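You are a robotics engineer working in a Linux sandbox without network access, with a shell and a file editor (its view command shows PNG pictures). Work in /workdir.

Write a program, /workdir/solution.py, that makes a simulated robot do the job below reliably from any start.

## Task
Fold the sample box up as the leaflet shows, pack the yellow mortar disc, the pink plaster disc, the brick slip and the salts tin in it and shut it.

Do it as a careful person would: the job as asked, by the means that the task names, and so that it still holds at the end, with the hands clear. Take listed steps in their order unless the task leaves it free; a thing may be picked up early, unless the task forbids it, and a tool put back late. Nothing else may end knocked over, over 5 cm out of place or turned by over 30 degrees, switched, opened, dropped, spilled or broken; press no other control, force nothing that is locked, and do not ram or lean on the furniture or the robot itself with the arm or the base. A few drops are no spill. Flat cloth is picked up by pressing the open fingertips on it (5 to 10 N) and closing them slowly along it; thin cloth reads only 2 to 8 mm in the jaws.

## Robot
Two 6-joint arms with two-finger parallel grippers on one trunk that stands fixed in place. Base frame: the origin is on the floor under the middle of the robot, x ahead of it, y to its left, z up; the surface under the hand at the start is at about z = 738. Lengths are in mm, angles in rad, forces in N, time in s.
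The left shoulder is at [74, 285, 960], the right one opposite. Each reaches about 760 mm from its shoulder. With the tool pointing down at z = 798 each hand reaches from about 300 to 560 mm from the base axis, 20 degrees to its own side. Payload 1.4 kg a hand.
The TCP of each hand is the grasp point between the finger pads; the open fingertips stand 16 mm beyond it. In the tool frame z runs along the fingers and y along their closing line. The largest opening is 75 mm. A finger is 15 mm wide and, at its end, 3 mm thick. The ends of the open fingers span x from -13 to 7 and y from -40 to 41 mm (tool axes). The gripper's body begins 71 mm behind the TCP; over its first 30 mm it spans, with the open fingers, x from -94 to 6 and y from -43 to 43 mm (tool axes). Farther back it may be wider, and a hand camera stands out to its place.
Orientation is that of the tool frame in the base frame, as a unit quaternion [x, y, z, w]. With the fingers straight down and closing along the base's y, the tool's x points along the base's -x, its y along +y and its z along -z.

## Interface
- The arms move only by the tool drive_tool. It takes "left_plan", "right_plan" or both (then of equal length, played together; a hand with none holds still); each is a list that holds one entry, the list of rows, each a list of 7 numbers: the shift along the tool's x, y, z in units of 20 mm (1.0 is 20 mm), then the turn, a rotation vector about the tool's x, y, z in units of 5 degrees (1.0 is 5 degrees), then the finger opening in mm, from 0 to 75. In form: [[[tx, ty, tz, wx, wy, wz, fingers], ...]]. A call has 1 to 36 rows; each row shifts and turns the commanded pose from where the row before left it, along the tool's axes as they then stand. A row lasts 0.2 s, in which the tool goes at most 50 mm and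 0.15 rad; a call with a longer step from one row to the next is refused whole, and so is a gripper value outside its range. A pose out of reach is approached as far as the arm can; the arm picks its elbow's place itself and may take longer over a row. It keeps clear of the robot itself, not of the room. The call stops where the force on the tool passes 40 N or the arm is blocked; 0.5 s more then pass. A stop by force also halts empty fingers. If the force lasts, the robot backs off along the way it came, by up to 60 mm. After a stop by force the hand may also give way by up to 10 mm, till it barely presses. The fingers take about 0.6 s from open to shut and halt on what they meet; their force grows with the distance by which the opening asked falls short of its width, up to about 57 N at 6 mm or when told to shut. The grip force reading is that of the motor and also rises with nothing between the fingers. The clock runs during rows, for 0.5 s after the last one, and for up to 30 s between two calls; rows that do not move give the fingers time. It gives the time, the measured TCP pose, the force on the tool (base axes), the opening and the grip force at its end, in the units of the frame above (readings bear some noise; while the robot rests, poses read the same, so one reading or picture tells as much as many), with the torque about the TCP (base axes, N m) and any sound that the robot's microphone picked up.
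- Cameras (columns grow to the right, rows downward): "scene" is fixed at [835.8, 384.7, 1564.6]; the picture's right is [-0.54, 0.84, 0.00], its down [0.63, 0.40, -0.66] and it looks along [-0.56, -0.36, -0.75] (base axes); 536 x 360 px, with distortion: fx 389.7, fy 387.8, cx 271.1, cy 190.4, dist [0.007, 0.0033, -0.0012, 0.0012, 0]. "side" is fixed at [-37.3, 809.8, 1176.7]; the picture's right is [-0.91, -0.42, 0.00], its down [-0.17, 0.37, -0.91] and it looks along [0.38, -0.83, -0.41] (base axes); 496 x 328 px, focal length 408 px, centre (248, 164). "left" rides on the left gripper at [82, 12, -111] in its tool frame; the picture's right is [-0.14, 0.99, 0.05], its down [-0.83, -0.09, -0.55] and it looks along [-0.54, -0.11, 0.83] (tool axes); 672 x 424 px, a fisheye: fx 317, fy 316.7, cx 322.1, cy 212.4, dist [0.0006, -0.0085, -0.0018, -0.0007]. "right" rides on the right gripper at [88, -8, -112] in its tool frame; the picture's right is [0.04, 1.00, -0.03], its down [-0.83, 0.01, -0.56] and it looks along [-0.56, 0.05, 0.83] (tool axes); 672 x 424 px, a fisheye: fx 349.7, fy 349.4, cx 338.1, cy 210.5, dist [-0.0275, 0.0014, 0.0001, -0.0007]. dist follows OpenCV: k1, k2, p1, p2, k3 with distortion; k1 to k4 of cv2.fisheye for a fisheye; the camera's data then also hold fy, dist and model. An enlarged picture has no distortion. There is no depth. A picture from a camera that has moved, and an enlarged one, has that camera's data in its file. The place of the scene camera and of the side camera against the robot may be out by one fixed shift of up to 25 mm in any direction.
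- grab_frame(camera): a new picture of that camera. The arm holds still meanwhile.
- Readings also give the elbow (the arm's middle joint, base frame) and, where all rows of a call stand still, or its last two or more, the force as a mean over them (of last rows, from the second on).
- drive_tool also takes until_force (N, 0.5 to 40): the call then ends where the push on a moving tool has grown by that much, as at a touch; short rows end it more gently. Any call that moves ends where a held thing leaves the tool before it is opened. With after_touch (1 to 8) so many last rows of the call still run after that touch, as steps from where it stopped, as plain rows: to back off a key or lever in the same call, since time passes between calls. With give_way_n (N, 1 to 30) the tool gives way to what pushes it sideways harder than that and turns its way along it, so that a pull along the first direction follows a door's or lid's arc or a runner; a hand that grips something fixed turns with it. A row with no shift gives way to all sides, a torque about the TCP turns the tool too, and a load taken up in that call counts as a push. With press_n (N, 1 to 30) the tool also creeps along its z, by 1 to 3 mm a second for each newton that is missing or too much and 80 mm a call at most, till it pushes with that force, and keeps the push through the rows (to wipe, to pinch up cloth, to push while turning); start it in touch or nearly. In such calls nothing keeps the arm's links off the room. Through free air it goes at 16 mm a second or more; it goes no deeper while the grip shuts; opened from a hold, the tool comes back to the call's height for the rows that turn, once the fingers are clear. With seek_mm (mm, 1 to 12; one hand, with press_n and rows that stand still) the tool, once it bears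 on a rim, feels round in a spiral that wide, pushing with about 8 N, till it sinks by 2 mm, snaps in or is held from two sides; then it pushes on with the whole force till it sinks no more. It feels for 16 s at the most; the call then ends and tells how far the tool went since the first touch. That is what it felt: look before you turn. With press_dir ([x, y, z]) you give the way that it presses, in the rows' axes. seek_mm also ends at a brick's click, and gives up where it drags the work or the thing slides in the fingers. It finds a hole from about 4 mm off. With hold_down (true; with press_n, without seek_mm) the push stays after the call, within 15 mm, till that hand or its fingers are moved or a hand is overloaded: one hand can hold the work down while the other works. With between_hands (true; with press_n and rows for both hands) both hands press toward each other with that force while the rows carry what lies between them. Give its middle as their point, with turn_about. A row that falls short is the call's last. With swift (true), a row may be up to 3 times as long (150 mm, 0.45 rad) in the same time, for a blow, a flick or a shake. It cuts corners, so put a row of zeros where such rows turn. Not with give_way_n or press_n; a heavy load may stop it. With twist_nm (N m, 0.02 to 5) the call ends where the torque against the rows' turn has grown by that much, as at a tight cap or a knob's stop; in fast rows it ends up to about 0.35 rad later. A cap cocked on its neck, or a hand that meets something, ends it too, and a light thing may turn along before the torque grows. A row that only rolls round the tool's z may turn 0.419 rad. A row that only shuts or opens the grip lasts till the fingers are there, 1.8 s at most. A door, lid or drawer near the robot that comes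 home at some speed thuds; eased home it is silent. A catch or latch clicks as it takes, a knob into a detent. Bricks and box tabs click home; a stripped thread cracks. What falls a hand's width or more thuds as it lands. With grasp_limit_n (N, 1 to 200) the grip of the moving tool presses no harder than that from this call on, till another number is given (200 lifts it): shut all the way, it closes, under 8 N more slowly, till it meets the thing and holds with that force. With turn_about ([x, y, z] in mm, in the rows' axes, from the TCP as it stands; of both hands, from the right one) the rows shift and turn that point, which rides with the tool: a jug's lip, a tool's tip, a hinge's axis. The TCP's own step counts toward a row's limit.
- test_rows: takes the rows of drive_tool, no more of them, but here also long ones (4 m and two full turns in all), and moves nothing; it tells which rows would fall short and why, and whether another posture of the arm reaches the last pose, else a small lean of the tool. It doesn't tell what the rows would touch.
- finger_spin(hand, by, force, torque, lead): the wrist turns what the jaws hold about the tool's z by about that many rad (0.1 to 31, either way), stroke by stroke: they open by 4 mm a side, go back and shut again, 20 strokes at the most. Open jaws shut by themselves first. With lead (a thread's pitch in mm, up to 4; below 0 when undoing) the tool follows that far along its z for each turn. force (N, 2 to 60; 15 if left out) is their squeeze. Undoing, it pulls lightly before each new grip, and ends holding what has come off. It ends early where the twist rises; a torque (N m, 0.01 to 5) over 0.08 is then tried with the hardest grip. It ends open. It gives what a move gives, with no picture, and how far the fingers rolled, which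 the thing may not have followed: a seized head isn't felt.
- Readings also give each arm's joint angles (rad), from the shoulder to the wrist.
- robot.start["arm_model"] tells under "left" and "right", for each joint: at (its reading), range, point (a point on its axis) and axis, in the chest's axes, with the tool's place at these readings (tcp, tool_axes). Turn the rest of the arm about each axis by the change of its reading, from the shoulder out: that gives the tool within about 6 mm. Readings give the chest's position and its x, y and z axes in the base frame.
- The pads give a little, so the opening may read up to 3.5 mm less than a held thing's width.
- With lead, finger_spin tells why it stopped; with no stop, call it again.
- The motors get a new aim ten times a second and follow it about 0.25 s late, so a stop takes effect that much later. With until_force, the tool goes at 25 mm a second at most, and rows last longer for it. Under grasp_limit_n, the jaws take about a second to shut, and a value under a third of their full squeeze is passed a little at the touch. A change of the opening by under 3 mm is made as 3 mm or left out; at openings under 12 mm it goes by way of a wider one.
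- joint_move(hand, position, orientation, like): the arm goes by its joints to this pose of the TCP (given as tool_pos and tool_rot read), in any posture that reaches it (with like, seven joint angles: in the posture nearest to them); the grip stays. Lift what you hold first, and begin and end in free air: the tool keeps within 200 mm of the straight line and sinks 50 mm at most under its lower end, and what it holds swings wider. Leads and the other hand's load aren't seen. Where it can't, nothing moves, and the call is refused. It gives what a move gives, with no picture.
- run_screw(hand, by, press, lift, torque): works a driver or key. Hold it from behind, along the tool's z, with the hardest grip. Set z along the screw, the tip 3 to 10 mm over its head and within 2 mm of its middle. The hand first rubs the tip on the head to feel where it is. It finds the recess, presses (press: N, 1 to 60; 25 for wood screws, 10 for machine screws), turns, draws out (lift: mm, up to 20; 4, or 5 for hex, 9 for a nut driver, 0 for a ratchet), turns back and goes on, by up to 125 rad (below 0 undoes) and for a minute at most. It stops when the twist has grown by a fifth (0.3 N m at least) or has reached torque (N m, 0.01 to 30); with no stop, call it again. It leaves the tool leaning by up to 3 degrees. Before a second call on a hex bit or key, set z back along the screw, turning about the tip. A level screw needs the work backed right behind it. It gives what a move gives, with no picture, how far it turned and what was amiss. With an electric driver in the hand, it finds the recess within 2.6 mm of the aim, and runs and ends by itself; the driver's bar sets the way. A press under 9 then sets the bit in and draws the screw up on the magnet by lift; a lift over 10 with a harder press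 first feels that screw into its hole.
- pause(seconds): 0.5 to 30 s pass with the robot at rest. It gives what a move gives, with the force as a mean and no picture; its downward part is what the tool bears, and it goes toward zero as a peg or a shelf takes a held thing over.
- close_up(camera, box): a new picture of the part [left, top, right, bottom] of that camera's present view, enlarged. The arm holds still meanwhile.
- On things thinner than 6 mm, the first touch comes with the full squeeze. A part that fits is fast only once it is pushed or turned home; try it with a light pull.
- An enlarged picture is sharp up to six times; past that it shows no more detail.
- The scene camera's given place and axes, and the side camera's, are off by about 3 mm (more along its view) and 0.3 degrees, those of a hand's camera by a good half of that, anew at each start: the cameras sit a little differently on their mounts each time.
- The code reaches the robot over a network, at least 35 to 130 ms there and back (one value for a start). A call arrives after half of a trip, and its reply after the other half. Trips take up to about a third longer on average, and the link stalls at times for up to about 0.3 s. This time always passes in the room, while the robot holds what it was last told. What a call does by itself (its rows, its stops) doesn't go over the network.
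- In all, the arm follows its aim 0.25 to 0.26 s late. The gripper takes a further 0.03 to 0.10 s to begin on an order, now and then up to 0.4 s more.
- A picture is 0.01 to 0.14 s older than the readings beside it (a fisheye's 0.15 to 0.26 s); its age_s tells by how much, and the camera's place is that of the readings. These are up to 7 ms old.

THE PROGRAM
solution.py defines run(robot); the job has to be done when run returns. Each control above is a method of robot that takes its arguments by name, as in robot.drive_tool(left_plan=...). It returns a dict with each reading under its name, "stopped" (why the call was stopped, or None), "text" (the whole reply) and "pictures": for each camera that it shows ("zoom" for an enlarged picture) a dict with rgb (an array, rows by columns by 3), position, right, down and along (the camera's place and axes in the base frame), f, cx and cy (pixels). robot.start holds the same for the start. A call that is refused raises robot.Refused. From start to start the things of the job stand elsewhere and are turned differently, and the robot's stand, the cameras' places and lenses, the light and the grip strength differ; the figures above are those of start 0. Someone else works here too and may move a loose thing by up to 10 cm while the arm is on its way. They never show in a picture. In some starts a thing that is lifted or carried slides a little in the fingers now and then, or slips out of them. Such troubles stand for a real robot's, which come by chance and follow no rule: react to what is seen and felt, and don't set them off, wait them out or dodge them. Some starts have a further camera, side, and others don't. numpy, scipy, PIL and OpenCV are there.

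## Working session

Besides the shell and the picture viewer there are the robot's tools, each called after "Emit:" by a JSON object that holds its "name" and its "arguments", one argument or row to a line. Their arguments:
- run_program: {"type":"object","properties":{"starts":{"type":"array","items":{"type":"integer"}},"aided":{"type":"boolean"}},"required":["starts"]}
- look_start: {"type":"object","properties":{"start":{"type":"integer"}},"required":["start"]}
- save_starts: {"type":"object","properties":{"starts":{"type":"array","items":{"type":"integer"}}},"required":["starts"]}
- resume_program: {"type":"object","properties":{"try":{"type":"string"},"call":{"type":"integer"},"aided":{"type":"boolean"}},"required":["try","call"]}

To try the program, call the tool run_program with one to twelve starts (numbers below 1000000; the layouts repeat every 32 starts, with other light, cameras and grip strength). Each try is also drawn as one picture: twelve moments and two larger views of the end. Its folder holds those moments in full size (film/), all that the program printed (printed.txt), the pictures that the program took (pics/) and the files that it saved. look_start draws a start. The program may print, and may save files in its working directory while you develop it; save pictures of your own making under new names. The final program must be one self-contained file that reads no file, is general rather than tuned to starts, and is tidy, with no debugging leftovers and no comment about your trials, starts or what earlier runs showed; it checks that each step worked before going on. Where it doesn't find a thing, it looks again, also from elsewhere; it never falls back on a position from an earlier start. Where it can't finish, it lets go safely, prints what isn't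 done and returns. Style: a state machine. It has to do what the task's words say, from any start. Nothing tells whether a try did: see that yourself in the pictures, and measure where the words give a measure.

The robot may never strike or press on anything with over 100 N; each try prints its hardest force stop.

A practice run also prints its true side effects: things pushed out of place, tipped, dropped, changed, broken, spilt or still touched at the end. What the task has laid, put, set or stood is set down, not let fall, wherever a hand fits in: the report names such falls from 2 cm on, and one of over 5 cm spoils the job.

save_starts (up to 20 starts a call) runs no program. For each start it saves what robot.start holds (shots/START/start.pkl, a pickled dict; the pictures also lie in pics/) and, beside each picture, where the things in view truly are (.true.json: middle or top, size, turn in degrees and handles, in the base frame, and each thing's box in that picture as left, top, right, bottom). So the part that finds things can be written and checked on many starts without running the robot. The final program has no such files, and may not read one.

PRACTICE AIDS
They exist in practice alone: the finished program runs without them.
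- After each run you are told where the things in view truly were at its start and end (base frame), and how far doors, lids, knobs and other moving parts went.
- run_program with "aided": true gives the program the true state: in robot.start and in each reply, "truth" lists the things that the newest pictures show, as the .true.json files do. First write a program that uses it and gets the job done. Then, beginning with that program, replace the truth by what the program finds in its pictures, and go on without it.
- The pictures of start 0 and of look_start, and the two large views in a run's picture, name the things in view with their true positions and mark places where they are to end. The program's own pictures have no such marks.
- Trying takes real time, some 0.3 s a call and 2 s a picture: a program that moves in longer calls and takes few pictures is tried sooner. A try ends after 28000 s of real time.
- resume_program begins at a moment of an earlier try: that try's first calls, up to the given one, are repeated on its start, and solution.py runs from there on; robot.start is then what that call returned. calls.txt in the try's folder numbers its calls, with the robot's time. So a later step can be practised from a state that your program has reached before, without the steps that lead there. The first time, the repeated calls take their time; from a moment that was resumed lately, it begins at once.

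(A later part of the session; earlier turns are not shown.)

Emit:
{"name": "run_program", "arguments": {
  "starts": [21,22,23,24,25,26,27,30,31,19],
  "aided": true
}}

```text
start 21: the program ran to its end; ended at 1334 s after 588 calls; force stops 1, the hardest at 40 N; side effects: none; picture: runs/082_start21/film.png
truly, at the start (base frame, mm): sample box middle [321.0, 172.0, 744.0], turned -5.0 degrees; yellow mortar disc middle [405.0, -360.0, 751.0], turned -170.0 degrees; sample box inside top [321.0, 174.0, 745.0], turned -5.0 degrees; pink plaster disc middle [311.0, -288.0, 751.0], turned 43.0 degrees; brick slip middle [488.0, -207.0, 751.0], turned -13.0 degrees; salts tin middle [345.0, -120.0, 752.0], turned -108.0 degrees; sample box front wall middle [310.0, 51.0, 744.0], turned to -0.0 degrees (shut 90.0, open 0.0); sample box wall top middle [307.0, 22.0, 744.0], turned to -0.0 degrees (shut 90.0, open 0.0); sample box left front ear middle [181.0, 60.0, 744.0], turned to -0.0 degrees (shut 90.0, open 0.0); sample box inner wall middle [305.0, -6.0, 744.0], turned to 0.0 degrees (shut 90.0, open 0.0); sample box left side middle [192.0, 184.0, 744.0], turned to 0.0 degrees (shut 90.0, open 0.0); sample box right front ear middle [438.0, 37.0, 744.0], turned to -0.0 degrees (shut 90.0, open 0.0); sample box right side middle [450.0, 160.0, 744.0], turned to 0.0 degrees (shut 90.0, open 0.0); sample box back wall middle [332.0, 293.0, 744.0], turned to -0.0 degrees (shut 90.0, open 0.0); sample box left back ear middle [203.0, 304.0, 744.0], turned to 0.0 degrees (shut 90.0, open 0.0); sample box right back ear middle [461.0, 281.0, 744.0], turned to 0.0 degrees (shut 90.0, open 0.0)
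truly, at the end (base frame, mm): sample box middle [378.0, -124.0, 744.0], turned -9.0 degrees; yellow mortar disc middle [405.0, -360.0, 751.0], turned -170.0 degrees; sample box inside top [379.0, -122.0, 745.0], turned -9.0 degrees; pink plaster disc middle [584.0, -371.0, 751.0], turned 42.0 degrees; brick slip middle [499.0, -407.0, 751.0], turned -46.0 degrees; salts tin middle [341.0, -426.0, 752.0], turned -168.0 degrees; sample box wall top middle [363.0, -216.0, 795.0], turned to 80.8 degrees (shut 90.0, open 0.0); sample box front wall middle [363.0, -219.0, 769.0], turned to 89.5 degrees (shut 90.0, open 0.0); sample box inner wall middle [364.0, -212.0, 771.0], turned to 98.3 degrees (shut 90.0, open 0.0); sample box lid flap middle [433.0, 210.0, 770.0], turned to 60.5 degrees (shut 90.0, open 0.0); sample box left lid wing middle [300.0, 133.0, 751.0], turned to 5.0 degrees (shut 90.0, open 0.0); sample box left side middle [276.0, -107.0, 769.0], turned to 90.7 degrees (shut 90.0, open 0.0); sample box right side middle [480.0, -141.0, 769.0], turned to 91.5 degrees (shut 90.0, open 0.0); sample box lid middle [417.0, 111.0, 749.0], turned to -1.5 degrees (shut 90.0, open 0.0); sample box left back ear middle [319.0, -23.0, 769.0], turned to 95.6 degrees (shut 90.0, open 0.0); sample box right lid wing middle [511.0, 98.0, 769.0], turned to 102.7 degrees (shut 90.0, open 0.0)
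truly, parts that move: sample box front wall turns from 90 (shut) to 0 (open) degrees: -0 at the start, -0.1 to 90.7 on the way, 89.5 at the end; sample box wall top turns from 90 (shut) to 0 (open) degrees: -0 at the start, -0.7 to 98.4 on the way, 80.8 at the end; sample box left front ear turns from 90 (shut) to 0 (open) degrees: -0 at the start, -62.7 to 172 on the way, 89.6 at the end; sample box inner wall turns from 90 (shut) to 0 (open) degrees: 0 at the start, 0 to 110.4 on the way, 98.3 at the end; sample box left side turns from 90 (shut) to 0 (open) degrees: 0 at the start, 0 to 157.7 on the way, 90.7 at the end; sample box right front ear turns from 90 (shut) to 0 (open) degrees: -0 at the start, -78.2 to 172 on the way, 89.6 at the end; sample box right side turns from 90 (shut) to 0 (open) degrees: 0 at the start, 0 to 160.8 on the way, 91.5 at the end; sample box back wall turns from 90 (shut) to 0 (open) degrees: -0 at the start, -0.1 to 76.3 on the way, 3.1 at the end
While folding the wings: stopped in row 5 (left hand): the force on the tool passed its limit at 40 N (the readings are from after the stop); the commanded pose is now the measured one
While folding the wings: the box doesn't come to lie where the hands can work on it
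While folding the wings: the box doesn't come to lie where the hands can work on it
While folding the wings: the box doesn't come to lie where the hands can work on it
While folding the wings: the box doesn't come to lie where the hands can work on it
While folding the wings: the box doesn't come to lie where the hands can work on it
While folding the wings: the box doesn't come to lie where the hands can work on it
Giving up: folding the wingL failed 7 times
Not done: folding the wings, placing the box, packing the samples, shutting the lid, taking the hands away
588 done real=2044 {'ng the wingL': 8, 'recovering': 7}

start 22: the program ran to its end; ended at 1283 s after 628 calls; force stops 0; side effects: none; picture: runs/082_start22/film.png
truly, at the start (base frame, mm): sample box middle [453.0, 199.0, 748.0], turned 39.0 degrees; yellow mortar disc middle [317.0, -234.0, 756.0], turned -121.0 degrees; sample box inside top [452.0, 200.0, 750.0], turned 39.0 degrees; pink plaster disc middle [582.0, -28.0, 756.0], turned -10.0 degrees; brick slip middle [539.0, -201.0, 756.0], turned -62.0 degrees; salts tin middle [479.0, -77.0, 756.0], turned -48.0 degrees; sample box left side middle [362.0, 125.0, 748.0], turned to 0.0 degrees (shut 90.0, open 0.0); sample box left front ear middle [438.0, 30.0, 748.0], turned to -0.0 degrees (shut 90.0, open 0.0); sample box left back ear middle [284.0, 222.0, 748.0], turned to 0.0 degrees (shut 90.0, open 0.0); sample box left lid wing middle [213.0, 327.0, 748.0], turned to 0.0 degrees (shut 90.0, open 0.0); sample box back wall middle [374.0, 297.0, 748.0], turned to -0.0 degrees (shut 90.0, open 0.0); sample box inner wall middle [571.0, 52.0, 748.0], turned to -0.0 degrees (shut 90.0, open 0.0); sample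 box wall top middle [552.0, 76.0, 748.0], turned to -0.0 degrees (shut 90.0, open 0.0); sample box front wall middle [532.0, 100.0, 748.0], turned to -0.0 degrees (shut 90.0, open 0.0); sample box lid middle [299.0, 391.0, 748.0], turned to -0.0 degrees (shut 90.0, open 0.0); sample box right side middle [545.0, 272.0, 748.0], turned to -0.0 degrees (shut 90.0, open 0.0)
truly, at the end (base frame, mm): sample box middle [446.0, -82.0, 748.0], turned -2.0 degrees; yellow mortar disc middle [406.0, -22.0, 759.0], turned -94.0 degrees; sample box inside top [446.0, -80.0, 750.0], turned -2.0 degrees; pink plaster disc middle [405.0, -125.0, 759.0], turned 3.0 degrees; salts tin middle [483.0, -22.0, 759.0], turned -36.0 degrees; sample box wall top middle [442.0, -177.0, 804.0], turned to 82.4 degrees (shut 90.0, open 0.0); sample box front wall middle [442.0, -180.0, 776.0], turned to 89.5 degrees (shut 90.0, open 0.0); sample box inner wall middle [443.0, -173.0, 778.0], turned to 96.8 degrees (shut 90.0, open 0.0); sample box lid flap middle [443.0, -168.0, 774.0], turned to 85.7 degrees (shut 90.0, open 0.0); sample box left side middle [357.0, -78.0, 776.0], turned to 90.6 degrees (shut 90.0, open 0.0); sample box left lid wing middle [363.0, -75.0, 779.0], turned to 94.9 degrees (shut 90.0, open 0.0); sample box lid middle [446.0, -75.0, 801.0], turned to 94.2 degrees (shut 90.0, open 0.0); sample box left back ear middle [389.0, 15.0, 776.0], turned to 89.5 degrees (shut 90.0, open 0.0); sample box right lid wing middle [527.0, -80.0, 779.0], turned to 99.7 degrees (shut 90.0, open 0.0); sample box right side middle [535.0, -85.0, 776.0], turned to 91.0 degrees (shut 90.0, open 0.0); sample box back wall middle [449.0, 17.0, 776.0], turned to 87.9 degrees (shut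 90.0, open 0.0)
truly, parts that move: sample box left side turns from 90 (shut) to 0 (open) degrees: 0 at the start, 0 to 152.3 on the way, 90.6 at the end; sample box left front ear turns from 90 (shut) to 0 (open) degrees: -0 at the start, -50.4 to 172 on the way, 89.6 at the end; sample box left back ear turns from 90 (shut) to 0 (open) degrees: 0 at the start, -42.3 to 163 on the way, 89.5 at the end; sample box left lid wing turns from 90 (shut) to 0 (open) degrees: 0 at the start, 0 to 159.9 on the way, 94.9 at the end; sample box back wall turns from 90 (shut) to 0 (open) degrees: -0 at the start, -0.2 to 90.5 on the way, 87.9 at the end; sample box inner wall turns from 90 (shut) to 0 (open) degrees: -0 at the start, -0 to 111.6 on the way, 96.8 at the end; sample box wall top turns from 90 (shut) to 0 (open) degrees: -0 at the start, -1.4 to 97.8 on the way, 82.4 at the end; sample box front wall turns from 90 (shut) to 0 (open) degrees: -0 at the start, -0.1 to 90.6 on the way, 89.5 at the end
628 done real=1352 {'ng the wingR': 2, 'packing': 5}

start 23: the program ran to its end; ended at 559 s after 226 calls; force stops 0; side effects: none; picture: runs/082_start23/film.png
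truly, at the start (base frame, mm): sample box middle [440.0, 117.0, 735.0], turned -4.0 degrees; yellow mortar disc middle [220.0, -47.0, 744.0], turned 143.0 degrees; sample box inside top [440.0, 118.0, 737.0], turned -4.0 degrees; pink plaster disc middle [289.0, -146.0, 744.0], turned -151.0 degrees; brick slip middle [524.0, -166.0, 743.0], turned 23.0 degrees; salts tin middle [414.0, -291.0, 744.0], turned -175.0 degrees; sample box left front ear middle [302.0, 3.0, 735.0], turned to -0.0 degrees (shut 90.0, open 0.0); sample box left side middle [311.0, 126.0, 735.0], turned to 0.0 degrees (shut 90.0, open 0.0); sample box front wall middle [431.0, -6.0, 735.0], turned to -0.0 degrees (shut 90.0, open 0.0); sample box inner wall middle [426.0, -64.0, 735.0], turned to -0.0 degrees (shut 90.0, open 0.0); sample box left back ear middle [320.0, 248.0, 735.0], turned to 0.0 degrees (shut 90.0, open 0.0); sample box wall top middle [428.0, -35.0, 735.0], turned to -0.0 degrees (shut 90.0, open 0.0); sample box back wall middle [449.0, 239.0, 735.0], turned to -0.0 degrees (shut 90.0, open 0.0); sample box right front ear middle [560.0, -17.0, 735.0], turned to -0.0 degrees (shut 90.0, open 0.0); sample box right side middle [569.0, 107.0, 735.0], turned to 0.0 degrees (shut 90.0, open 0.0); sample box left lid wing middle [339.0, 368.0, 735.0], turned to 0.0 degrees (shut 90.0, open 0.0)
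truly, at the end (base frame, mm): sample box middle [446.0, 117.0, 735.0], turned -6.0 degrees; yellow mortar disc middle [220.0, -47.0, 744.0], turned 143.0 degrees; sample box inside top [446.0, 119.0, 737.0], turned -6.0 degrees; pink plaster disc middle [375.0, -449.0, 744.0], turned 149.0 degrees; brick slip middle [524.0, -166.0, 743.0], turned 23.0 degrees; salts tin middle [414.0, -291.0, 744.0], turned -175.0 degrees; sample box left back ear middle [338.0, 244.0, 763.0], turned to -44.4 degrees (shut 90.0, open 0.0); sample box left lid wing middle [354.0, 372.0, 735.0], turned to 0.0 degrees (shut 90.0, open 0.0); sample box left side middle [346.0, 128.0, 762.0], turned to 95.6 degrees (shut 90.0, open 0.0); sample box back wall middle [459.0, 239.0, 735.0], turned to -0.0 degrees (shut 90.0, open 0.0); sample box lid middle [472.0, 356.0, 735.0], turned to 0.0 degrees (shut 90.0, open 0.0); sample box lid flap middle [484.0, 468.0, 735.0], turned to 0.0 degrees (shut 90.0, open 0.0); sample box left front ear middle [312.0, 16.0, 764.0], turned to -44.2 degrees (shut 90.0, open 0.0); sample box inner wall middle [426.0, -63.0, 735.0], turned to -0.0 degrees (shut 90.0, open 0.0); sample box wall top middle [429.0, -34.0, 735.0], turned to -0.0 degrees (shut 90.0, open 0.0); sample box right lid wing middle [591.0, 346.0, 735.0], turned to 0.0 degrees (shut 90.0, open 0.0)
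truly, parts that move: sample box left front ear turns from 90 (shut) to 0 (open) degrees: -0 at the start, -78.2 to -0 on the way, -44.2 at the end; sample box left side turns from 90 (shut) to 0 (open) degrees: 0 at the start, 0 to 160.8 on the way, 95.6 at the end; sample box front wall turns from 90 (shut) to 0 (open) degrees: -0 at the start, -0 to -0 on the way, 0 at the end; sample box inner wall turns from 90 (shut) to 0 (open) degrees: -0 at the start, -0 to -0 on the way, -0 at the end; sample box left back ear turns from 90 (shut) to 0 (open) degrees: 0 at the start, -78.4 to 0 on the way, -44.4 at the end; sample box wall top turns from 90 (shut) to 0 (open) degrees: -0 at the start, -0 to -0 on the way, -0 at the end; sample box back wall turns from 90 (shut) to 0 (open) degrees: -0 at the start, -0 to 0.1 on the way, -0 at the end; sample box right front ear turns from 90 (shut) to 0 (open) degrees: -0 at the start, -0 to -0 on the way, 0 at the end
While folding the sides: the right hand fell short of its way
While folding the sides: the right hand fell short of its way
While folding the sides: the right hand fell short of its way
While folding the sides: the right hand fell short of its way
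While folding the sides: the right hand fell short of its way
While folding the sides: the right hand fell short of its way
While folding the sides: the right hand fell short of its way
Giving up: folding the sideR failed 7 times
Not done: folding the sides, folding the ears, locking the front wall, folding the back wall and the flap, folding the wings, placing the box, packing the samples, shutting the lid, taking the hands away
226 done real=577 {'ng the sideR': 8, 'recovering': 7}

start 24: the program ran to its end; ended at 1535 s after 830 calls; force stops 0; side effects: none; picture: runs/082_start24/film.png
truly, at the start (base frame, mm): sample box middle [441.0, 174.0, 735.0], turned 51.0 degrees; yellow mortar disc middle [383.0, -129.0, 742.0], turned -89.0 degrees; sample box inside top [440.0, 175.0, 736.0], turned 51.0 degrees; pink plaster disc middle [375.0, -281.0, 742.0], turned 10.0 degrees; brick slip middle [511.0, -193.0, 742.0], turned -169.0 degrees; salts tin middle [624.0, -120.0, 743.0], turned 154.0 degrees; sample box left side middle [359.0, 72.0, 735.0], turned to 0.0 degrees (shut 90.0, open 0.0); sample box left back ear middle [272.0, 142.0, 735.0], turned to 0.0 degrees (shut 90.0, open 0.0); sample box left front ear middle [447.0, 0.0, 735.0], turned to -0.0 degrees (shut 90.0, open 0.0); sample box back wall middle [354.0, 244.0, 735.0], turned to -0.0 degrees (shut 90.0, open 0.0); sample box left lid wing middle [193.0, 219.0, 735.0], turned to 0.0 degrees (shut 90.0, open 0.0); sample box front wall middle [528.0, 103.0, 735.0], turned to -0.0 degrees (shut 90.0, open 0.0); sample box wall top middle [551.0, 85.0, 735.0], turned to -0.0 degrees (shut 90.0, open 0.0); sample box lid middle [272.0, 311.0, 735.0], turned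 to -0.0 degrees (shut 90.0, open 0.0); sample box inner wall middle [573.0, 67.0, 735.0], turned to -0.0 degrees (shut 90.0, open 0.0); sample box right side middle [524.0, 276.0, 735.0], turned to 0.0 degrees (shut 90.0, open 0.0)
truly, at the end (base frame, mm): sample box middle [471.0, -101.0, 735.0], turned 0.0 degrees; yellow mortar disc middle [524.0, -137.0, 745.0], turned -88.0 degrees; sample box inside top [471.0, -100.0, 736.0], turned 0.0 degrees; pink plaster disc middle [409.0, -54.0, 745.0], turned 38.0 degrees; brick slip middle [526.0, -67.0, 745.0], turned 89.0 degrees; salts tin middle [624.0, -120.0, 743.0], turned 154.0 degrees; sample box wall top middle [471.0, -183.0, 787.0], turned to 80.2 degrees (shut 90.0, open 0.0); sample box inner wall middle [471.0, -180.0, 762.0], turned to 98.9 degrees (shut 90.0, open 0.0); sample box front wall middle [471.0, -187.0, 761.0], turned to 89.5 degrees (shut 90.0, open 0.0); sample box right front ear middle [544.0, -184.0, 760.0], turned to 89.6 degrees (shut 90.0, open 0.0); sample box right side middle [576.0, -102.0, 761.0], turned to 91.2 degrees (shut 90.0, open 0.0); sample box left front ear middle [398.0, -183.0, 760.0], turned to 89.6 degrees (shut 90.0, open 0.0); sample box left side middle [367.0, -100.0, 761.0], turned to 91.2 degrees (shut 90.0, open 0.0); sample box right back ear middle [547.0, -22.0, 760.0], turned to 95.5 degrees (shut 90.0, open 0.0); sample box left back ear middle [396.0, -21.0, 760.0], turned to 95.8 degrees (shut 90.0, open 0.0); sample box back wall middle [472.0, 10.0, 737.0], turned to 4.5 degrees (shut 90.0, open 0.0)
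truly, parts that move: sample box left side turns from 90 (shut) to 0 (open) degrees: 0 at the start, 0 to 159.3 on the way, 91.2 at the end; sample box left back ear turns from 90 (shut) to 0 (open) degrees: 0 at the start, -67.3 to 172 on the way, 95.8 at the end; sample box left front ear turns from 90 (shut) to 0 (open) degrees: -0 at the start, -73.9 to 172 on the way, 89.6 at the end; sample box back wall turns from 90 (shut) to 0 (open) degrees: -0 at the start, -0.2 to 76 on the way, 4.5 at the end; sample box left lid wing turns from 90 (shut) to 0 (open) degrees: 0 at the start, 0 to 165 on the way, 98.4 at the end; sample box front wall turns from 90 (shut) to 0 (open) degrees: -0 at the start, -0.1 to 90.8 on the way, 89.5 at the end; sample box wall top turns from 90 (shut) to 0 (open) degrees: -0 at the start, -1.4 to 98.4 on the way, 80.2 at the end; sample box lid turns from 90 (shut) to 0 (open) degrees: -0 at the start, -1.5 to 10.1 on the way, -0.8 at the end
While packing the samples: the salts tin doesn't keep its place
While packing the samples: the salts tin doesn't keep its place
While packing the samples: the salts tin doesn't keep its place
While packing the samples: the salts tin doesn't keep its place
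While packing the samples: the salts tin doesn't keep its place
While packing the samples: the salts tin doesn't keep its place
While packing the samples: the salts tin doesn't keep its place
While packing the samples: the salts tin doesn't keep its place
830 check real=1416 {'packing': 11, 'recovering': 8}

start 25: the program ran to its end; ended at 1197 s after 539 calls; force stops 0; side effects: none; picture: runs/082_start25/film.png
truly, at the start (base frame, mm): sample box middle [493.0, 114.0, 745.0], turned -33.0 degrees; yellow mortar disc middle [385.0, -244.0, 752.0], turned 76.0 degrees; sample box inside top [494.0, 115.0, 746.0], turned -33.0 degrees; pink plaster disc middle [290.0, -237.0, 752.0], turned 74.0 degrees; brick slip middle [324.0, -145.0, 752.0], turned -55.0 degrees; salts tin middle [400.0, -139.0, 753.0], turned 64.0 degrees; sample box left front ear middle [333.0, 83.0, 745.0], turned to -0.0 degrees (shut 90.0, open 0.0); sample box inner wall middle [392.0, -39.0, 745.0], turned to -0.0 degrees (shut 90.0, open 0.0); sample box left side middle [396.0, 178.0, 745.0], turned to 0.0 degrees (shut 90.0, open 0.0); sample box wall top middle [409.0, -12.0, 745.0], turned to -0.0 degrees (shut 90.0, open 0.0); sample box front wall middle [427.0, 14.0, 745.0], turned to -0.0 degrees (shut 90.0, open 0.0); sample box right front ear middle [527.0, -45.0, 745.0], turned to -0.0 degrees (shut 90.0, open 0.0); sample box left back ear middle [460.0, 275.0, 745.0], turned to 0.0 degrees (shut 90.0, open 0.0); sample box back wall middle [559.0, 213.0, 745.0], turned to -0.0 degrees (shut 90.0, open 0.0); sample box right side middle [590.0, 50.0, 745.0], turned to -0.0 degrees (shut 90.0, open 0.0)
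truly, at the end (base frame, mm): sample box middle [510.0, -94.0, 745.0], turned 10.0 degrees; yellow mortar disc middle [467.0, -58.0, 755.0], turned 102.0 degrees; pink plaster disc middle [560.0, -132.0, 755.0], turned 68.0 degrees; brick slip middle [536.0, -50.0, 755.0], turned -80.0 degrees; salts tin middle [473.0, -148.0, 756.0], turned 44.0 degrees; sample box left side middle [424.0, -110.0, 774.0], turned to 89.6 degrees (shut 90.0, open 0.0); sample box left lid wing middle [431.0, -104.0, 776.0], turned to 98.2 degrees (shut 90.0, open 0.0); sample box wall top middle [526.0, -180.0, 803.0], turned to 80.9 degrees (shut 90.0, open 0.0); sample box front wall middle [526.0, -183.0, 774.0], turned to 89.6 degrees (shut 90.0, open 0.0); sample box inner wall middle [525.0, -176.0, 775.0], turned to 98.3 degrees (shut 90.0, open 0.0); sample box lid flap middle [524.0, -172.0, 772.0], turned to 85.8 degrees (shut 90.0, open 0.0); sample box lid middle [509.0, -87.0, 799.0], turned to 94.1 degrees (shut 90.0, open 0.0); sample box left back ear middle [438.0, -19.0, 774.0], turned to 90.2 degrees (shut 90.0, open 0.0); sample box back wall middle [494.0, -4.0, 774.0], turned to 88.2 degrees (shut 90.0, open 0.0); sample box right lid wing middle [587.0, -76.0, 777.0], turned to 99.9 degrees (shut 90.0, open 0.0); sample box right side middle [596.0, -79.0, 774.0], turned to 90.5 degrees (shut 90.0, open 0.0)
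truly, parts that move: sample box left front ear turns from 90 (shut) to 0 (open) degrees: -0 at the start, -78.9 to 172 on the way, 89.6 at the end; sample box inner wall turns from 90 (shut) to 0 (open) degrees: -0 at the start, -0 to 109.9 on the way, 98.3 at the end; sample box left side turns from 90 (shut) to 0 (open) degrees: 0 at the start, 0 to 161.4 on the way, 89.6 at the end; sample box wall top turns from 90 (shut) to 0 (open) degrees: -0 at the start, -0.3 to 97.7 on the way, 80.9 at the end; sample box front wall turns from 90 (shut) to 0 (open) degrees: -0 at the start, -0.1 to 90.6 on the way, 89.6 at the end; sample box right front ear turns from 90 (shut) to 0 (open) degrees: -0 at the start, -78.6 to 172 on the way, 89.6 at the end; sample box left back ear turns from 90 (shut) to 0 (open) degrees: 0 at the start, -78.9 to 171.2 on the way, 90.2 at the end; sample box back wall turns from 90 (shut) to 0 (open) degrees: -0 at the start, -0.5 to 90.5 on the way, 88.2 at the end
539 done real=1319 {'packing': 5}

start 26: the program ran to its end; ended at 1232 s after 589 calls; force stops 0; side effects: none; picture: runs/082_start26/film.png
truly, at the start (base frame, mm): sample box middle [384.0, 194.0, 735.0], turned -16.0 degrees; yellow mortar disc middle [267.0, -134.0, 742.0], turned -85.0 degrees; sample box inside top [384.0, 196.0, 736.0], turned -16.0 degrees; pink plaster disc middle [577.0, -52.0, 742.0], turned 141.0 degrees; brick slip middle [385.0, -254.0, 742.0], turned -28.0 degrees; salts tin middle [446.0, -100.0, 742.0], turned 103.0 degrees; sample box front wall middle [350.0, 78.0, 735.0], turned to -0.0 degrees (shut 90.0, open 0.0); sample box wall top middle [342.0, 46.0, 735.0], turned to -0.0 degrees (shut 90.0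, open 0.0); sample box left side middle [253.0, 231.0, 735.0], turned to 0.0 degrees (shut 90.0, open 0.0); sample box right side middle [514.0, 157.0, 735.0], turned to 0.0 degrees (shut 90.0, open 0.0); sample box inner wall middle [333.0, 16.0, 735.0], turned to -0.0 degrees (shut 90.0, open 0.0); sample box left front ear middle [220.0, 115.0, 735.0], turned to -0.0 degrees (shut 90.0, open 0.0); sample box back wall middle [417.0, 310.0, 735.0], turned to -0.0 degrees (shut 90.0, open 0.0); sample box right front ear middle [481.0, 41.0, 735.0], turned to -0.0 degrees (shut 90.0, open 0.0); sample box left back ear middle [286.0, 345.0, 735.0], turned to 0.0 degrees (shut 90.0, open 0.0); sample box right back ear middle [546.0, 270.0, 735.0], turned to 0.0 degrees (shut 90.0, open 0.0)
truly, at the end (base frame, mm): sample box middle [449.0, -144.0, 735.0], turned -2.0 degrees; yellow mortar disc middle [393.0, -92.0, 745.0], turned -100.0 degrees; pink plaster disc middle [505.0, -187.0, 745.0], turned 125.0 degrees; brick slip middle [503.0, -106.0, 745.0], turned -92.0 degrees; salts tin middle [388.0, -185.0, 745.0], turned 36.0 degrees; sample box wall top middle [446.0, -232.0, 793.0], turned to 80.3 degrees (shut 90.0, open 0.0); sample box front wall middle [446.0, -236.0, 764.0], turned to 89.6 degrees (shut 90.0, open 0.0); sample box inner wall middle [446.0, -229.0, 765.0], turned to 98.9 degrees (shut 90.0, open 0.0); sample box left side middle [342.0, -140.0, 764.0], turned to 89.6 degrees (shut 90.0, open 0.0); sample box left lid wing middle [351.0, -137.0, 766.0], turned to 98.4 degrees (shut 90.0, open 0.0); sample box lid flap middle [446.0, -224.0, 761.0], turned to 85.7 degrees (shut 90.0, open 0.0); sample box lid middle [449.0, -137.0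, 789.0], turned to 94.2 degrees (shut 90.0, open 0.0); sample box left back ear middle [374.0, -53.0, 764.0], turned to 89.8 degrees (shut 90.0, open 0.0); sample box right lid wing middle [546.0, -143.0, 767.0], turned to 102.4 degrees (shut 90.0, open 0.0); sample box back wall middle [452.0, -51.0, 764.0], turned to 88.0 degrees (shut 90.0, open 0.0); sample box right side middle [555.0, -147.0, 764.0], turned to 90.7 degrees (shut 90.0, open 0.0)
truly, parts that move: sample box front wall turns from 90 (shut) to 0 (open) degrees: -0 at the start, -0.1 to 90.6 on the way, 89.6 at the end; sample box wall top turns from 90 (shut) to 0 (open) degrees: -0 at the start, -0.7 to 97.9 on the way, 80.3 at the end; sample box left side turns from 90 (shut) to 0 (open) degrees: 0 at the start, 0 to 152.1 on the way, 89.6 at the end; sample box right side turns from 90 (shut) to 0 (open) degrees: 0 at the start, 0 to 161 on the way, 90.7 at the end; sample box inner wall turns from 90 (shut) to 0 (open) degrees: -0 at the start, -0 to 110.6 on the way, 98.9 at the end; sample box left front ear turns from 90 (shut) to 0 (open) degrees: -0 at the start, -49.7 to 172 on the way, 89.6 at the end; sample box back wall turns from 90 (shut) to 0 (open) degrees: -0 at the start, -0.3 to 90.6 on the way, 88 at the end; sample box right front ear turns from 90 (shut) to 0 (open) degrees: -0 at the start, -78.8 to 171.9 on the way, 89.6 at the end
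589 done real=1249 {'packing': 5, 'e brick slip': 3}

start 27: the program ran to its end; ended at 797 s after 425 calls; force stops 0; side effects: none; picture: runs/082_start27/film.png
truly, at the start (base frame, mm): sample box middle [351.0, 211.0, 737.0], turned 67.0 degrees; yellow mortar disc middle [323.0, -97.0, 745.0], turned -78.0 degrees; sample box inside top [349.0, 212.0, 739.0], turned 67.0 degrees; pink plaster disc middle [342.0, -268.0, 745.0], turned -152.0 degrees; brick slip middle [503.0, -98.0, 744.0], turned -25.0 degrees; salts tin middle [432.0, -26.0, 745.0], turned 3.0 degrees; sample box left side middle [302.0, 96.0, 737.0], turned to 0.0 degrees (shut 90.0, open 0.0); sample box left front ear middle [419.0, 46.0, 737.0], turned to 0.0 degrees (shut 90.0, open 0.0); sample box left back ear middle [188.0, 145.0, 737.0], turned to 0.0 degrees (shut 90.0, open 0.0); sample box front wall middle [466.0, 162.0, 737.0], turned to -0.0 degrees (shut 90.0, open 0.0); sample box wall top middle [491.0, 151.0, 737.0], turned to 0.0 degrees (shut 90.0, open 0.0); sample box back wall middle [237.0, 260.0, 737.0], turned to -0.0 degrees (shut 90.0, open 0.0); sample box inner wall middle [516.0, 140.0, 737.0], turned to 0.0 degrees (shut 90.0, open 0.0); sample box right side middle [401.0, 326.0, 737.0], turned to 0.0 degrees (shut 90.0, open 0.0); sample box right front ear middle [518.0, 276.0, 737.0], turned to -0.0 degrees (shut 90.0, open 0.0); sample box left lid wing middle [78.0, 203.0, 737.0], turned to 0.0 degrees (shut 90.0, open 0.0)
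truly, at the end (base frame, mm): sample box middle [432.0, 124.0, 737.0], turned -1.0 degrees; yellow mortar disc middle [399.0, -376.0, 745.0], turned -138.0 degrees; sample box inside top [432.0, 126.0, 739.0], turned -1.0 degrees; pink plaster disc middle [342.0, -268.0, 745.0], turned -152.0 degrees; brick slip middle [445.0, -279.0, 744.0], turned -54.0 degrees; salts tin middle [496.0, -352.0, 745.0], turned -23.0 degrees; sample box left back ear middle [361.0, 220.0, 761.0], turned to 95.7 degrees (shut 90.0, open 0.0); sample box left lid wing middle [321.0, 374.0, 737.0], turned to 0.0 degrees (shut 90.0, open 0.0); sample box left side middle [332.0, 126.0, 762.0], turned to 91.9 degrees (shut 90.0, open 0.0); sample box back wall middle [434.0, 249.0, 737.0], turned to 0.0 degrees (shut 90.0, open 0.0); sample box lid middle [436.0, 368.0, 737.0], turned to -0.0 degrees (shut 90.0, open 0.0); sample box right back ear middle [507.0, 217.0, 761.0], turned to 95.3 degrees (shut 90.0, open 0.0); sample box lid flap middle [438.0, 483.0, 737.0], turned to 0.0 degrees (shut 90.0, open 0.0); sample box left front ear middle [361.0, 32.0, 760.0], turned to 98.0 degrees (shut 90.0, open 0.0); sample box right lid wing middle [551.0, 370.0, 737.0], turned to 0.1 degrees (shut 90.0, open 0.0); sample box inner wall middle [430.0, 9.0, 797.0], turned to 70.5 degrees (shut 90.0, open 0.0)
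truly, parts that move: sample box left side turns from 90 (shut) to 0 (open) degrees: 0 at the start, 0 to 160.3 on the way, 91.9 at the end; sample box left front ear turns from 90 (shut) to 0 (open) degrees: 0 at the start, -77.4 to 172 on the way, 98 at the end; sample box left back ear turns from 90 (shut) to 0 (open) degrees: 0 at the start, -77 to 172 on the way, 95.7 at the end; sample box front wall turns from 90 (shut) to 0 (open) degrees: -0 at the start, -0.1 to 90.9 on the way, 51.5 at the end; sample box wall top turns from 90 (shut) to 0 (open) degrees: 0 at the start, -1.4 to 98.4 on the way, 16.9 at the end; sample box back wall turns from 90 (shut) to 0 (open) degrees: -0 at the start, -0.1 to 0.6 on the way, 0 at the end; sample box inner wall turns from 90 (shut) to 0 (open) degrees: 0 at the start, 0 to 119.4 on the way, 70.5 at the end; sample box right side turns from 90 (shut) to 0 (open) degrees: 0 at the start, 0 to 161 on the way, 91.8 at the end
Giving up: locking the front wall failed 6 times
Not done: locking the front wall, folding the back wall and the flap, folding the wings, placing the box, packing the samples, shutting the lid, taking the hands away
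425 done real=843 {'e front wall': 7}

start 30: the program ran to its end; ended at 1221 s after 580 calls; force stops 0; side effects: none; picture: runs/082_start30/film.png
truly, at the start (base frame, mm): sample box middle [502.0, -62.0, 735.0], turned -20.0 degrees; yellow mortar disc middle [421.0, -287.0, 743.0], turned -167.0 degrees; sample box inside top [503.0, -61.0, 736.0], turned -20.0 degrees; pink plaster disc middle [296.0, -291.0, 743.0], turned -121.0 degrees; brick slip middle [347.0, -354.0, 742.0], turned -32.0 degrees; salts tin middle [521.0, -308.0, 742.0], turned 96.0 degrees; sample box left side middle [391.0, -21.0, 735.0], turned to 0.0 degrees (shut 90.0, open 0.0); sample box left front ear middle [353.0, -125.0, 735.0], turned to -0.0 degrees (shut 90.0, open 0.0); sample box left back ear middle [431.0, 84.0, 735.0], turned to 0.0 degrees (shut 90.0, open 0.0); sample box inner wall middle [440.0, -227.0, 735.0], turned to -0.0 degrees (shut 90.0, open 0.0); sample box wall top middle [451.0, -199.0, 735.0], turned to -0.0 degrees (shut 90.0, open 0.0); sample box front wall middle [462.0, -169.0, 735.0], turned to -0.0 degrees (shut 90.0, open 0.0); sample box back wall middle [542.0, 45.0, 735.0], turned to -0.0 degrees (shut 90.0, open 0.0); sample box left lid wing middle [481.0, 188.0, 735.0], turned to 0.0 degrees (shut 90.0, open 0.0); sample box right front ear middle [574.0, -207.0, 735.0], turned to -0.0 degrees (shut 90.0, open 0.0); sample box lid middle [580.0, 147.0, 735.0], turned to 0.0 degrees (shut 90.0, open 0.0)
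truly, at the end (base frame, mm): sample box middle [464.0, -151.0, 735.0], turned 0.0 degrees; yellow mortar disc middle [422.0, -107.0, 746.0], turned -123.0 degrees; pink plaster disc middle [505.0, -188.0, 746.0], turned -105.0 degrees; brick slip middle [503.0, -113.0, 745.0], turned -89.0 degrees; salts tin middle [423.0, -189.0, 745.0], turned 115.0 degrees; sample box wall top middle [464.0, -234.0, 791.0], turned to 80.5 degrees (shut 90.0, open 0.0); sample box left side middle [374.0, -151.0, 763.0], turned to 90.7 degrees (shut 90.0, open 0.0); sample box left lid wing middle [381.0, -147.0, 765.0], turned to 98.4 degrees (shut 90.0, open 0.0); sample box front wall middle [464.0, -237.0, 763.0], turned to 89.6 degrees (shut 90.0, open 0.0); sample box inner wall middle [464.0, -230.0, 764.0], turned to 98.7 degrees (shut 90.0, open 0.0); sample box lid flap middle [464.0, -226.0, 760.0], turned to 85.4 degrees (shut 90.0, open 0.0); sample box lid middle [464.0, -144.0, 787.0], turned to 94.4 degrees (shut 90.0, open 0.0); sample box left back ear middle [403.0, -68.0, 762.0], turned to 90.2 degrees (shut 90.0, open 0.0); sample box back wall middle [463.0, -63.0, 763.0], turned to 87.9 degrees (shut 90.0, open 0.0); sample box right lid wing middle [545.0, -146.0, 765.0], turned to 102.0 degrees (shut 90.0, open 0.0); sample box right side middle [553.0, -150.0, 763.0], turned to 90.8 degrees (shut 90.0, open 0.0)
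truly, parts that move: sample box left side turns from 90 (shut) to 0 (open) degrees: 0 at the start, 0 to 161.2 on the way, 90.7 at the end; sample box left front ear turns from 90 (shut) to 0 (open) degrees: -0 at the start, -78.9 to 172 on the way, 89.6 at the end; sample box left back ear turns from 90 (shut) to 0 (open) degrees: 0 at the start, -78.9 to 172 on the way, 90.2 at the end; sample box inner wall turns from 90 (shut) to 0 (open) degrees: -0 at the start, -0 to 110.2 on the way, 98.7 at the end; sample box wall top turns from 90 (shut) to 0 (open) degrees: -0 at the start, -0.4 to 97.8 on the way, 80.5 at the end; sample box front wall turns from 90 (shut) to 0 (open) degrees: -0 at the start, -0.1 to 90.6 on the way, 89.6 at the end; sample box back wall turns from 90 (shut) to 0 (open) degrees: -0 at the start, -0.3 to 90.6 on the way, 87.9 at the end; sample box left lid wing turns from 90 (shut) to 0 (open) degrees: 0 at the start, 0 to 165.3 on the way, 98.4 at the end
While folding the sides: stopped in row 5 (right hand): the held thing left the tool; the commanded pose is now the measured one
580 done real=1263 {'ng the sideL': 2, 'packing': 5}

start 31: the program ran to its end; ended at 384 s after 188 calls; force stops 0; side effects: none; picture: runs/082_start31/film.png
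truly, at the start (base frame, mm): sample box middle [398.0, 126.0, 736.0], turned -14.0 degrees; yellow mortar disc middle [308.0, -139.0, 744.0], turned -177.0 degrees; sample box inside top [399.0, 128.0, 738.0], turned -14.0 degrees; pink plaster disc middle [381.0, -132.0, 744.0], turned -171.0 degrees; brick slip middle [340.0, -250.0, 744.0], turned 146.0 degrees; salts tin middle [525.0, -291.0, 745.0], turned 11.0 degrees; sample box left side middle [283.0, 154.0, 736.0], turned to 0.0 degrees (shut 90.0, open 0.0); sample box left front ear middle [256.0, 43.0, 736.0], turned to -0.0 degrees (shut 90.0, open 0.0); sample box front wall middle [371.0, 14.0, 736.0], turned to -0.0 degrees (shut 90.0, open 0.0); sample box wall top middle [364.0, -14.0, 736.0], turned to -0.0 degrees (shut 90.0, open 0.0); sample box inner wall middle [357.0, -41.0, 736.0], turned to -0.0 degrees (shut 90.0, open 0.0); sample box left back ear middle [310.0, 265.0, 736.0], turned to 0.0 degrees (shut 90.0, open 0.0); sample box back wall middle [426.0, 237.0, 736.0], turned to -0.0 degrees (shut 90.0, open 0.0); sample box right front ear middle [486.0, -13.0, 736.0], turned to -0.0 degrees (shut 90.0, open 0.0); sample box right side middle [514.0, 98.0, 736.0], turned to 0.0 degrees (shut 90.0, open 0.0); sample box right back ear middle [541.0, 209.0, 736.0], turned to 0.0 degrees (shut 90.0, open 0.0)
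truly, at the end (base frame, mm): sample box middle [398.0, 126.0, 736.0], turned -14.0 degrees; yellow mortar disc middle [227.0, -130.0, 744.0], turned 178.0 degrees; sample box inside top [399.0, 128.0, 738.0], turned -14.0 degrees; pink plaster disc middle [333.0, -522.0, 744.0], turned 129.0 degrees; brick slip middle [340.0, -250.0, 744.0], turned 146.0 degrees; salts tin middle [525.0, -291.0, 745.0], turned 11.0 degrees; sample box left back ear middle [310.0, 265.0, 736.0], turned to 0.0 degrees (shut 90.0, open 0.0); sample box left lid wing middle [347.0, 373.0, 736.0], turned to 0.0 degrees (shut 90.0, open 0.0); sample box left side middle [283.0, 154.0, 736.0], turned to 0.0 degrees (shut 90.0, open 0.0); sample box back wall middle [426.0, 237.0, 736.0], turned to -0.0 degrees (shut 90.0, open 0.0); sample box lid middle [452.0, 344.0, 736.0], turned to 0.0 degrees (shut 90.0, open 0.0); sample box lid flap middle [477.0, 446.0, 736.0], turned to 0.0 degrees (shut 90.0, open 0.0); sample box inner wall middle [357.0, -41.0, 736.0], turned to -0.0 degrees (shut 90.0, open 0.0); sample box left front ear middle [256.0, 43.0, 736.0], turned to -0.0 degrees (shut 90.0, open 0.0); sample box right back ear middle [541.0, 209.0, 736.0], turned to 0.0 degrees (shut 90.0, open 0.0); sample box right lid wing middle [558.0, 321.0, 736.0], turned to 0.0 degrees (shut 90.0, open 0.0)
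truly, parts that move: sample box left side turns from 90 (shut) to 0 (open) degrees: 0 at the start, 0 to 0 on the way, 0 at the end; sample box left front ear turns from 90 (shut) to 0 (open) degrees: -0 at the start, -0 to -0 on the way, -0 at the end; sample box front wall turns from 90 (shut) to 0 (open) degrees: -0 at the start, -0 to -0 on the way, -0 at the end; sample box wall top turns from 90 (shut) to 0 (open) degrees: -0 at the start, -0 to -0 on the way, -0 at the end; sample box inner wall turns from 90 (shut) to 0 (open) degrees: -0 at the start, -0 to -0 on the way, -0 at the end; sample box left back ear turns from 90 (shut) to 0 (open) degrees: 0 at the start, 0 to 0 on the way, 0 at the end; sample box back wall turns from 90 (shut) to 0 (open) degrees: -0 at the start, -0 to -0 on the way, -0 at the end; sample box right front ear turns from 90 (shut) to 0 (open) degrees: -0 at the start, -0 to -0 on the way, -0 at the end
While folding the sides: the right hand fell short of its way
While folding the sides: the right hand fell short of its way
While folding the sides: the right hand fell short of its way
While folding the sides: the right hand fell short of its way
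While folding the sides: the right hand fell short of its way
While folding the sides: the right hand fell short of its way
While folding the sides: the right hand fell short of its way
Giving up: folding the sideL failed 7 times
Not done: folding the sides, folding the ears, locking the front wall, folding the back wall and the flap, folding the wings, placing the box, packing the samples, shutting the lid, taking the hands away
188 done real=312 {'ng the sideL': 8, 'recovering': 7}

start 19: the program ran to its end; ended at 1271 s after 616 calls; force stops 0; side effects: none; picture: runs/082_start19/film.png
truly, at the start (base frame, mm): sample box middle [511.0, 37.0, 738.0], turned 5.0 degrees; yellow mortar disc middle [547.0, -335.0, 746.0], turned -20.0 degrees; sample box inside top [511.0, 39.0, 740.0], turned 5.0 degrees; pink plaster disc middle [570.0, -441.0, 746.0], turned 148.0 degrees; brick slip middle [598.0, -256.0, 745.0], turned -129.0 degrees; salts tin middle [447.0, -200.0, 746.0], turned 99.0 degrees; sample box left side middle [395.0, 27.0, 738.0], turned to 0.0 degrees (shut 90.0, open 0.0); sample box left back ear middle [384.0, 150.0, 738.0], turned to 0.0 degrees (shut 90.0, open 0.0); sample box left front ear middle [406.0, -96.0, 738.0], turned to -0.0 degrees (shut 90.0, open 0.0); sample box left lid wing middle [383.0, 273.0, 738.0], turned to 0.0 degrees (shut 90.0, open 0.0); sample box back wall middle [500.0, 161.0, 738.0], turned to -0.0 degrees (shut 90.0, open 0.0); sample box front wall middle [523.0, -87.0, 738.0], turned to -0.0 degrees (shut 90.0, open 0.0); sample box wall top middle [526.0, -116.0, 738.0], turned to -0.0 degrees (shut 90.0, open 0.0); sample box inner wall middle [528.0, -144.0, 738.0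], turned to 0.0 degrees (shut 90.0, open 0.0); sample box lid middle [489.0, 280.0, 738.0], turned to 0.0 degrees (shut 90.0, open 0.0); sample box right side middle [628.0, 48.0, 738.0], turned to 0.0 degrees (shut 90.0, open 0.0)
truly, at the end (base frame, mm): sample box middle [533.0, -91.0, 738.0], turned -2.0 degrees; yellow mortar disc middle [489.0, -33.0, 749.0], turned 10.0 degrees; pink plaster disc middle [577.0, -148.0, 749.0], turned 179.0 degrees; brick slip middle [570.0, -36.0, 748.0], turned 178.0 degrees; salts tin middle [489.0, -135.0, 749.0], turned 81.0 degrees; sample box wall top middle [529.0, -186.0, 790.0], turned to 79.7 degrees (shut 90.0, open 0.0); sample box left side middle [442.0, -88.0, 764.0], turned to 89.6 degrees (shut 90.0, open 0.0); sample box front wall middle [529.0, -190.0, 764.0], turned to 89.6 degrees (shut 90.0, open 0.0); sample box inner wall middle [529.0, -183.0, 766.0], turned to 99.4 degrees (shut 90.0, open 0.0); sample box left lid wing middle [449.0, -84.0, 766.0], turned to 98.2 degrees (shut 90.0, open 0.0); sample box lid flap middle [530.0, -178.0, 762.0], turned to 85.5 degrees (shut 90.0, open 0.0); sample box lid middle [533.0, -84.0, 786.0], turned to 94.3 degrees (shut 90.0, open 0.0); sample box left back ear middle [474.0, 6.0, 764.0], turned to 90.0 degrees (shut 90.0, open 0.0); sample box back wall middle [536.0, 8.0, 764.0], turned to 87.7 degrees (shut 90.0, open 0.0); sample box right lid wing middle [619.0, -90.0, 766.0], turned to 91.2 degrees (shut 90.0, open 0.0)
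truly, parts that move: sample box left side turns from 90 (shut) to 0 (open) degrees: 0 at the start, 0 to 160.7 on the way, 89.6 at the end; sample box left back ear turns from 90 (shut) to 0 (open) degrees: 0 at the start, -78 to 172 on the way, 90 at the end; sample box left front ear turns from 90 (shut) to 0 (open) degrees: -0 at the start, -78.3 to 172 on the way, 89.6 at the end; sample box left lid wing turns from 90 (shut) to 0 (open) degrees: 0 at the start, 0 to 165.5 on the way, 98.2 at the end; sample box back wall turns from 90 (shut) to 0 (open) degrees: -0 at the start, -0.3 to 90.5 on the way, 87.7 at the end; sample box front wall turns from 90 (shut) to 0 (open) degrees: -0 at the start, -0.1 to 90.7 on the way, 89.6 at the end; sample box wall top turns from 90 (shut) to 0 (open) degrees: -0 at the start, -0 to 98.4 on the way, 79.7 at the end; sample box inner wall turns from 90 (shut) to 0 (open) degrees: 0 at the start, 0 to 110.9 on the way, 99.4 at the end
While packing the samples: stopped in row 7 (right hand): the held thing left the tool; the commanded pose is now the measured one
While packing the samples: stopped in row 12 (right hand): the held thing left the tool; the commanded pose is now the measured one
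616 done real=1300 {'cing the box': 2, 'packing': 7, 'recovering': 2}
```

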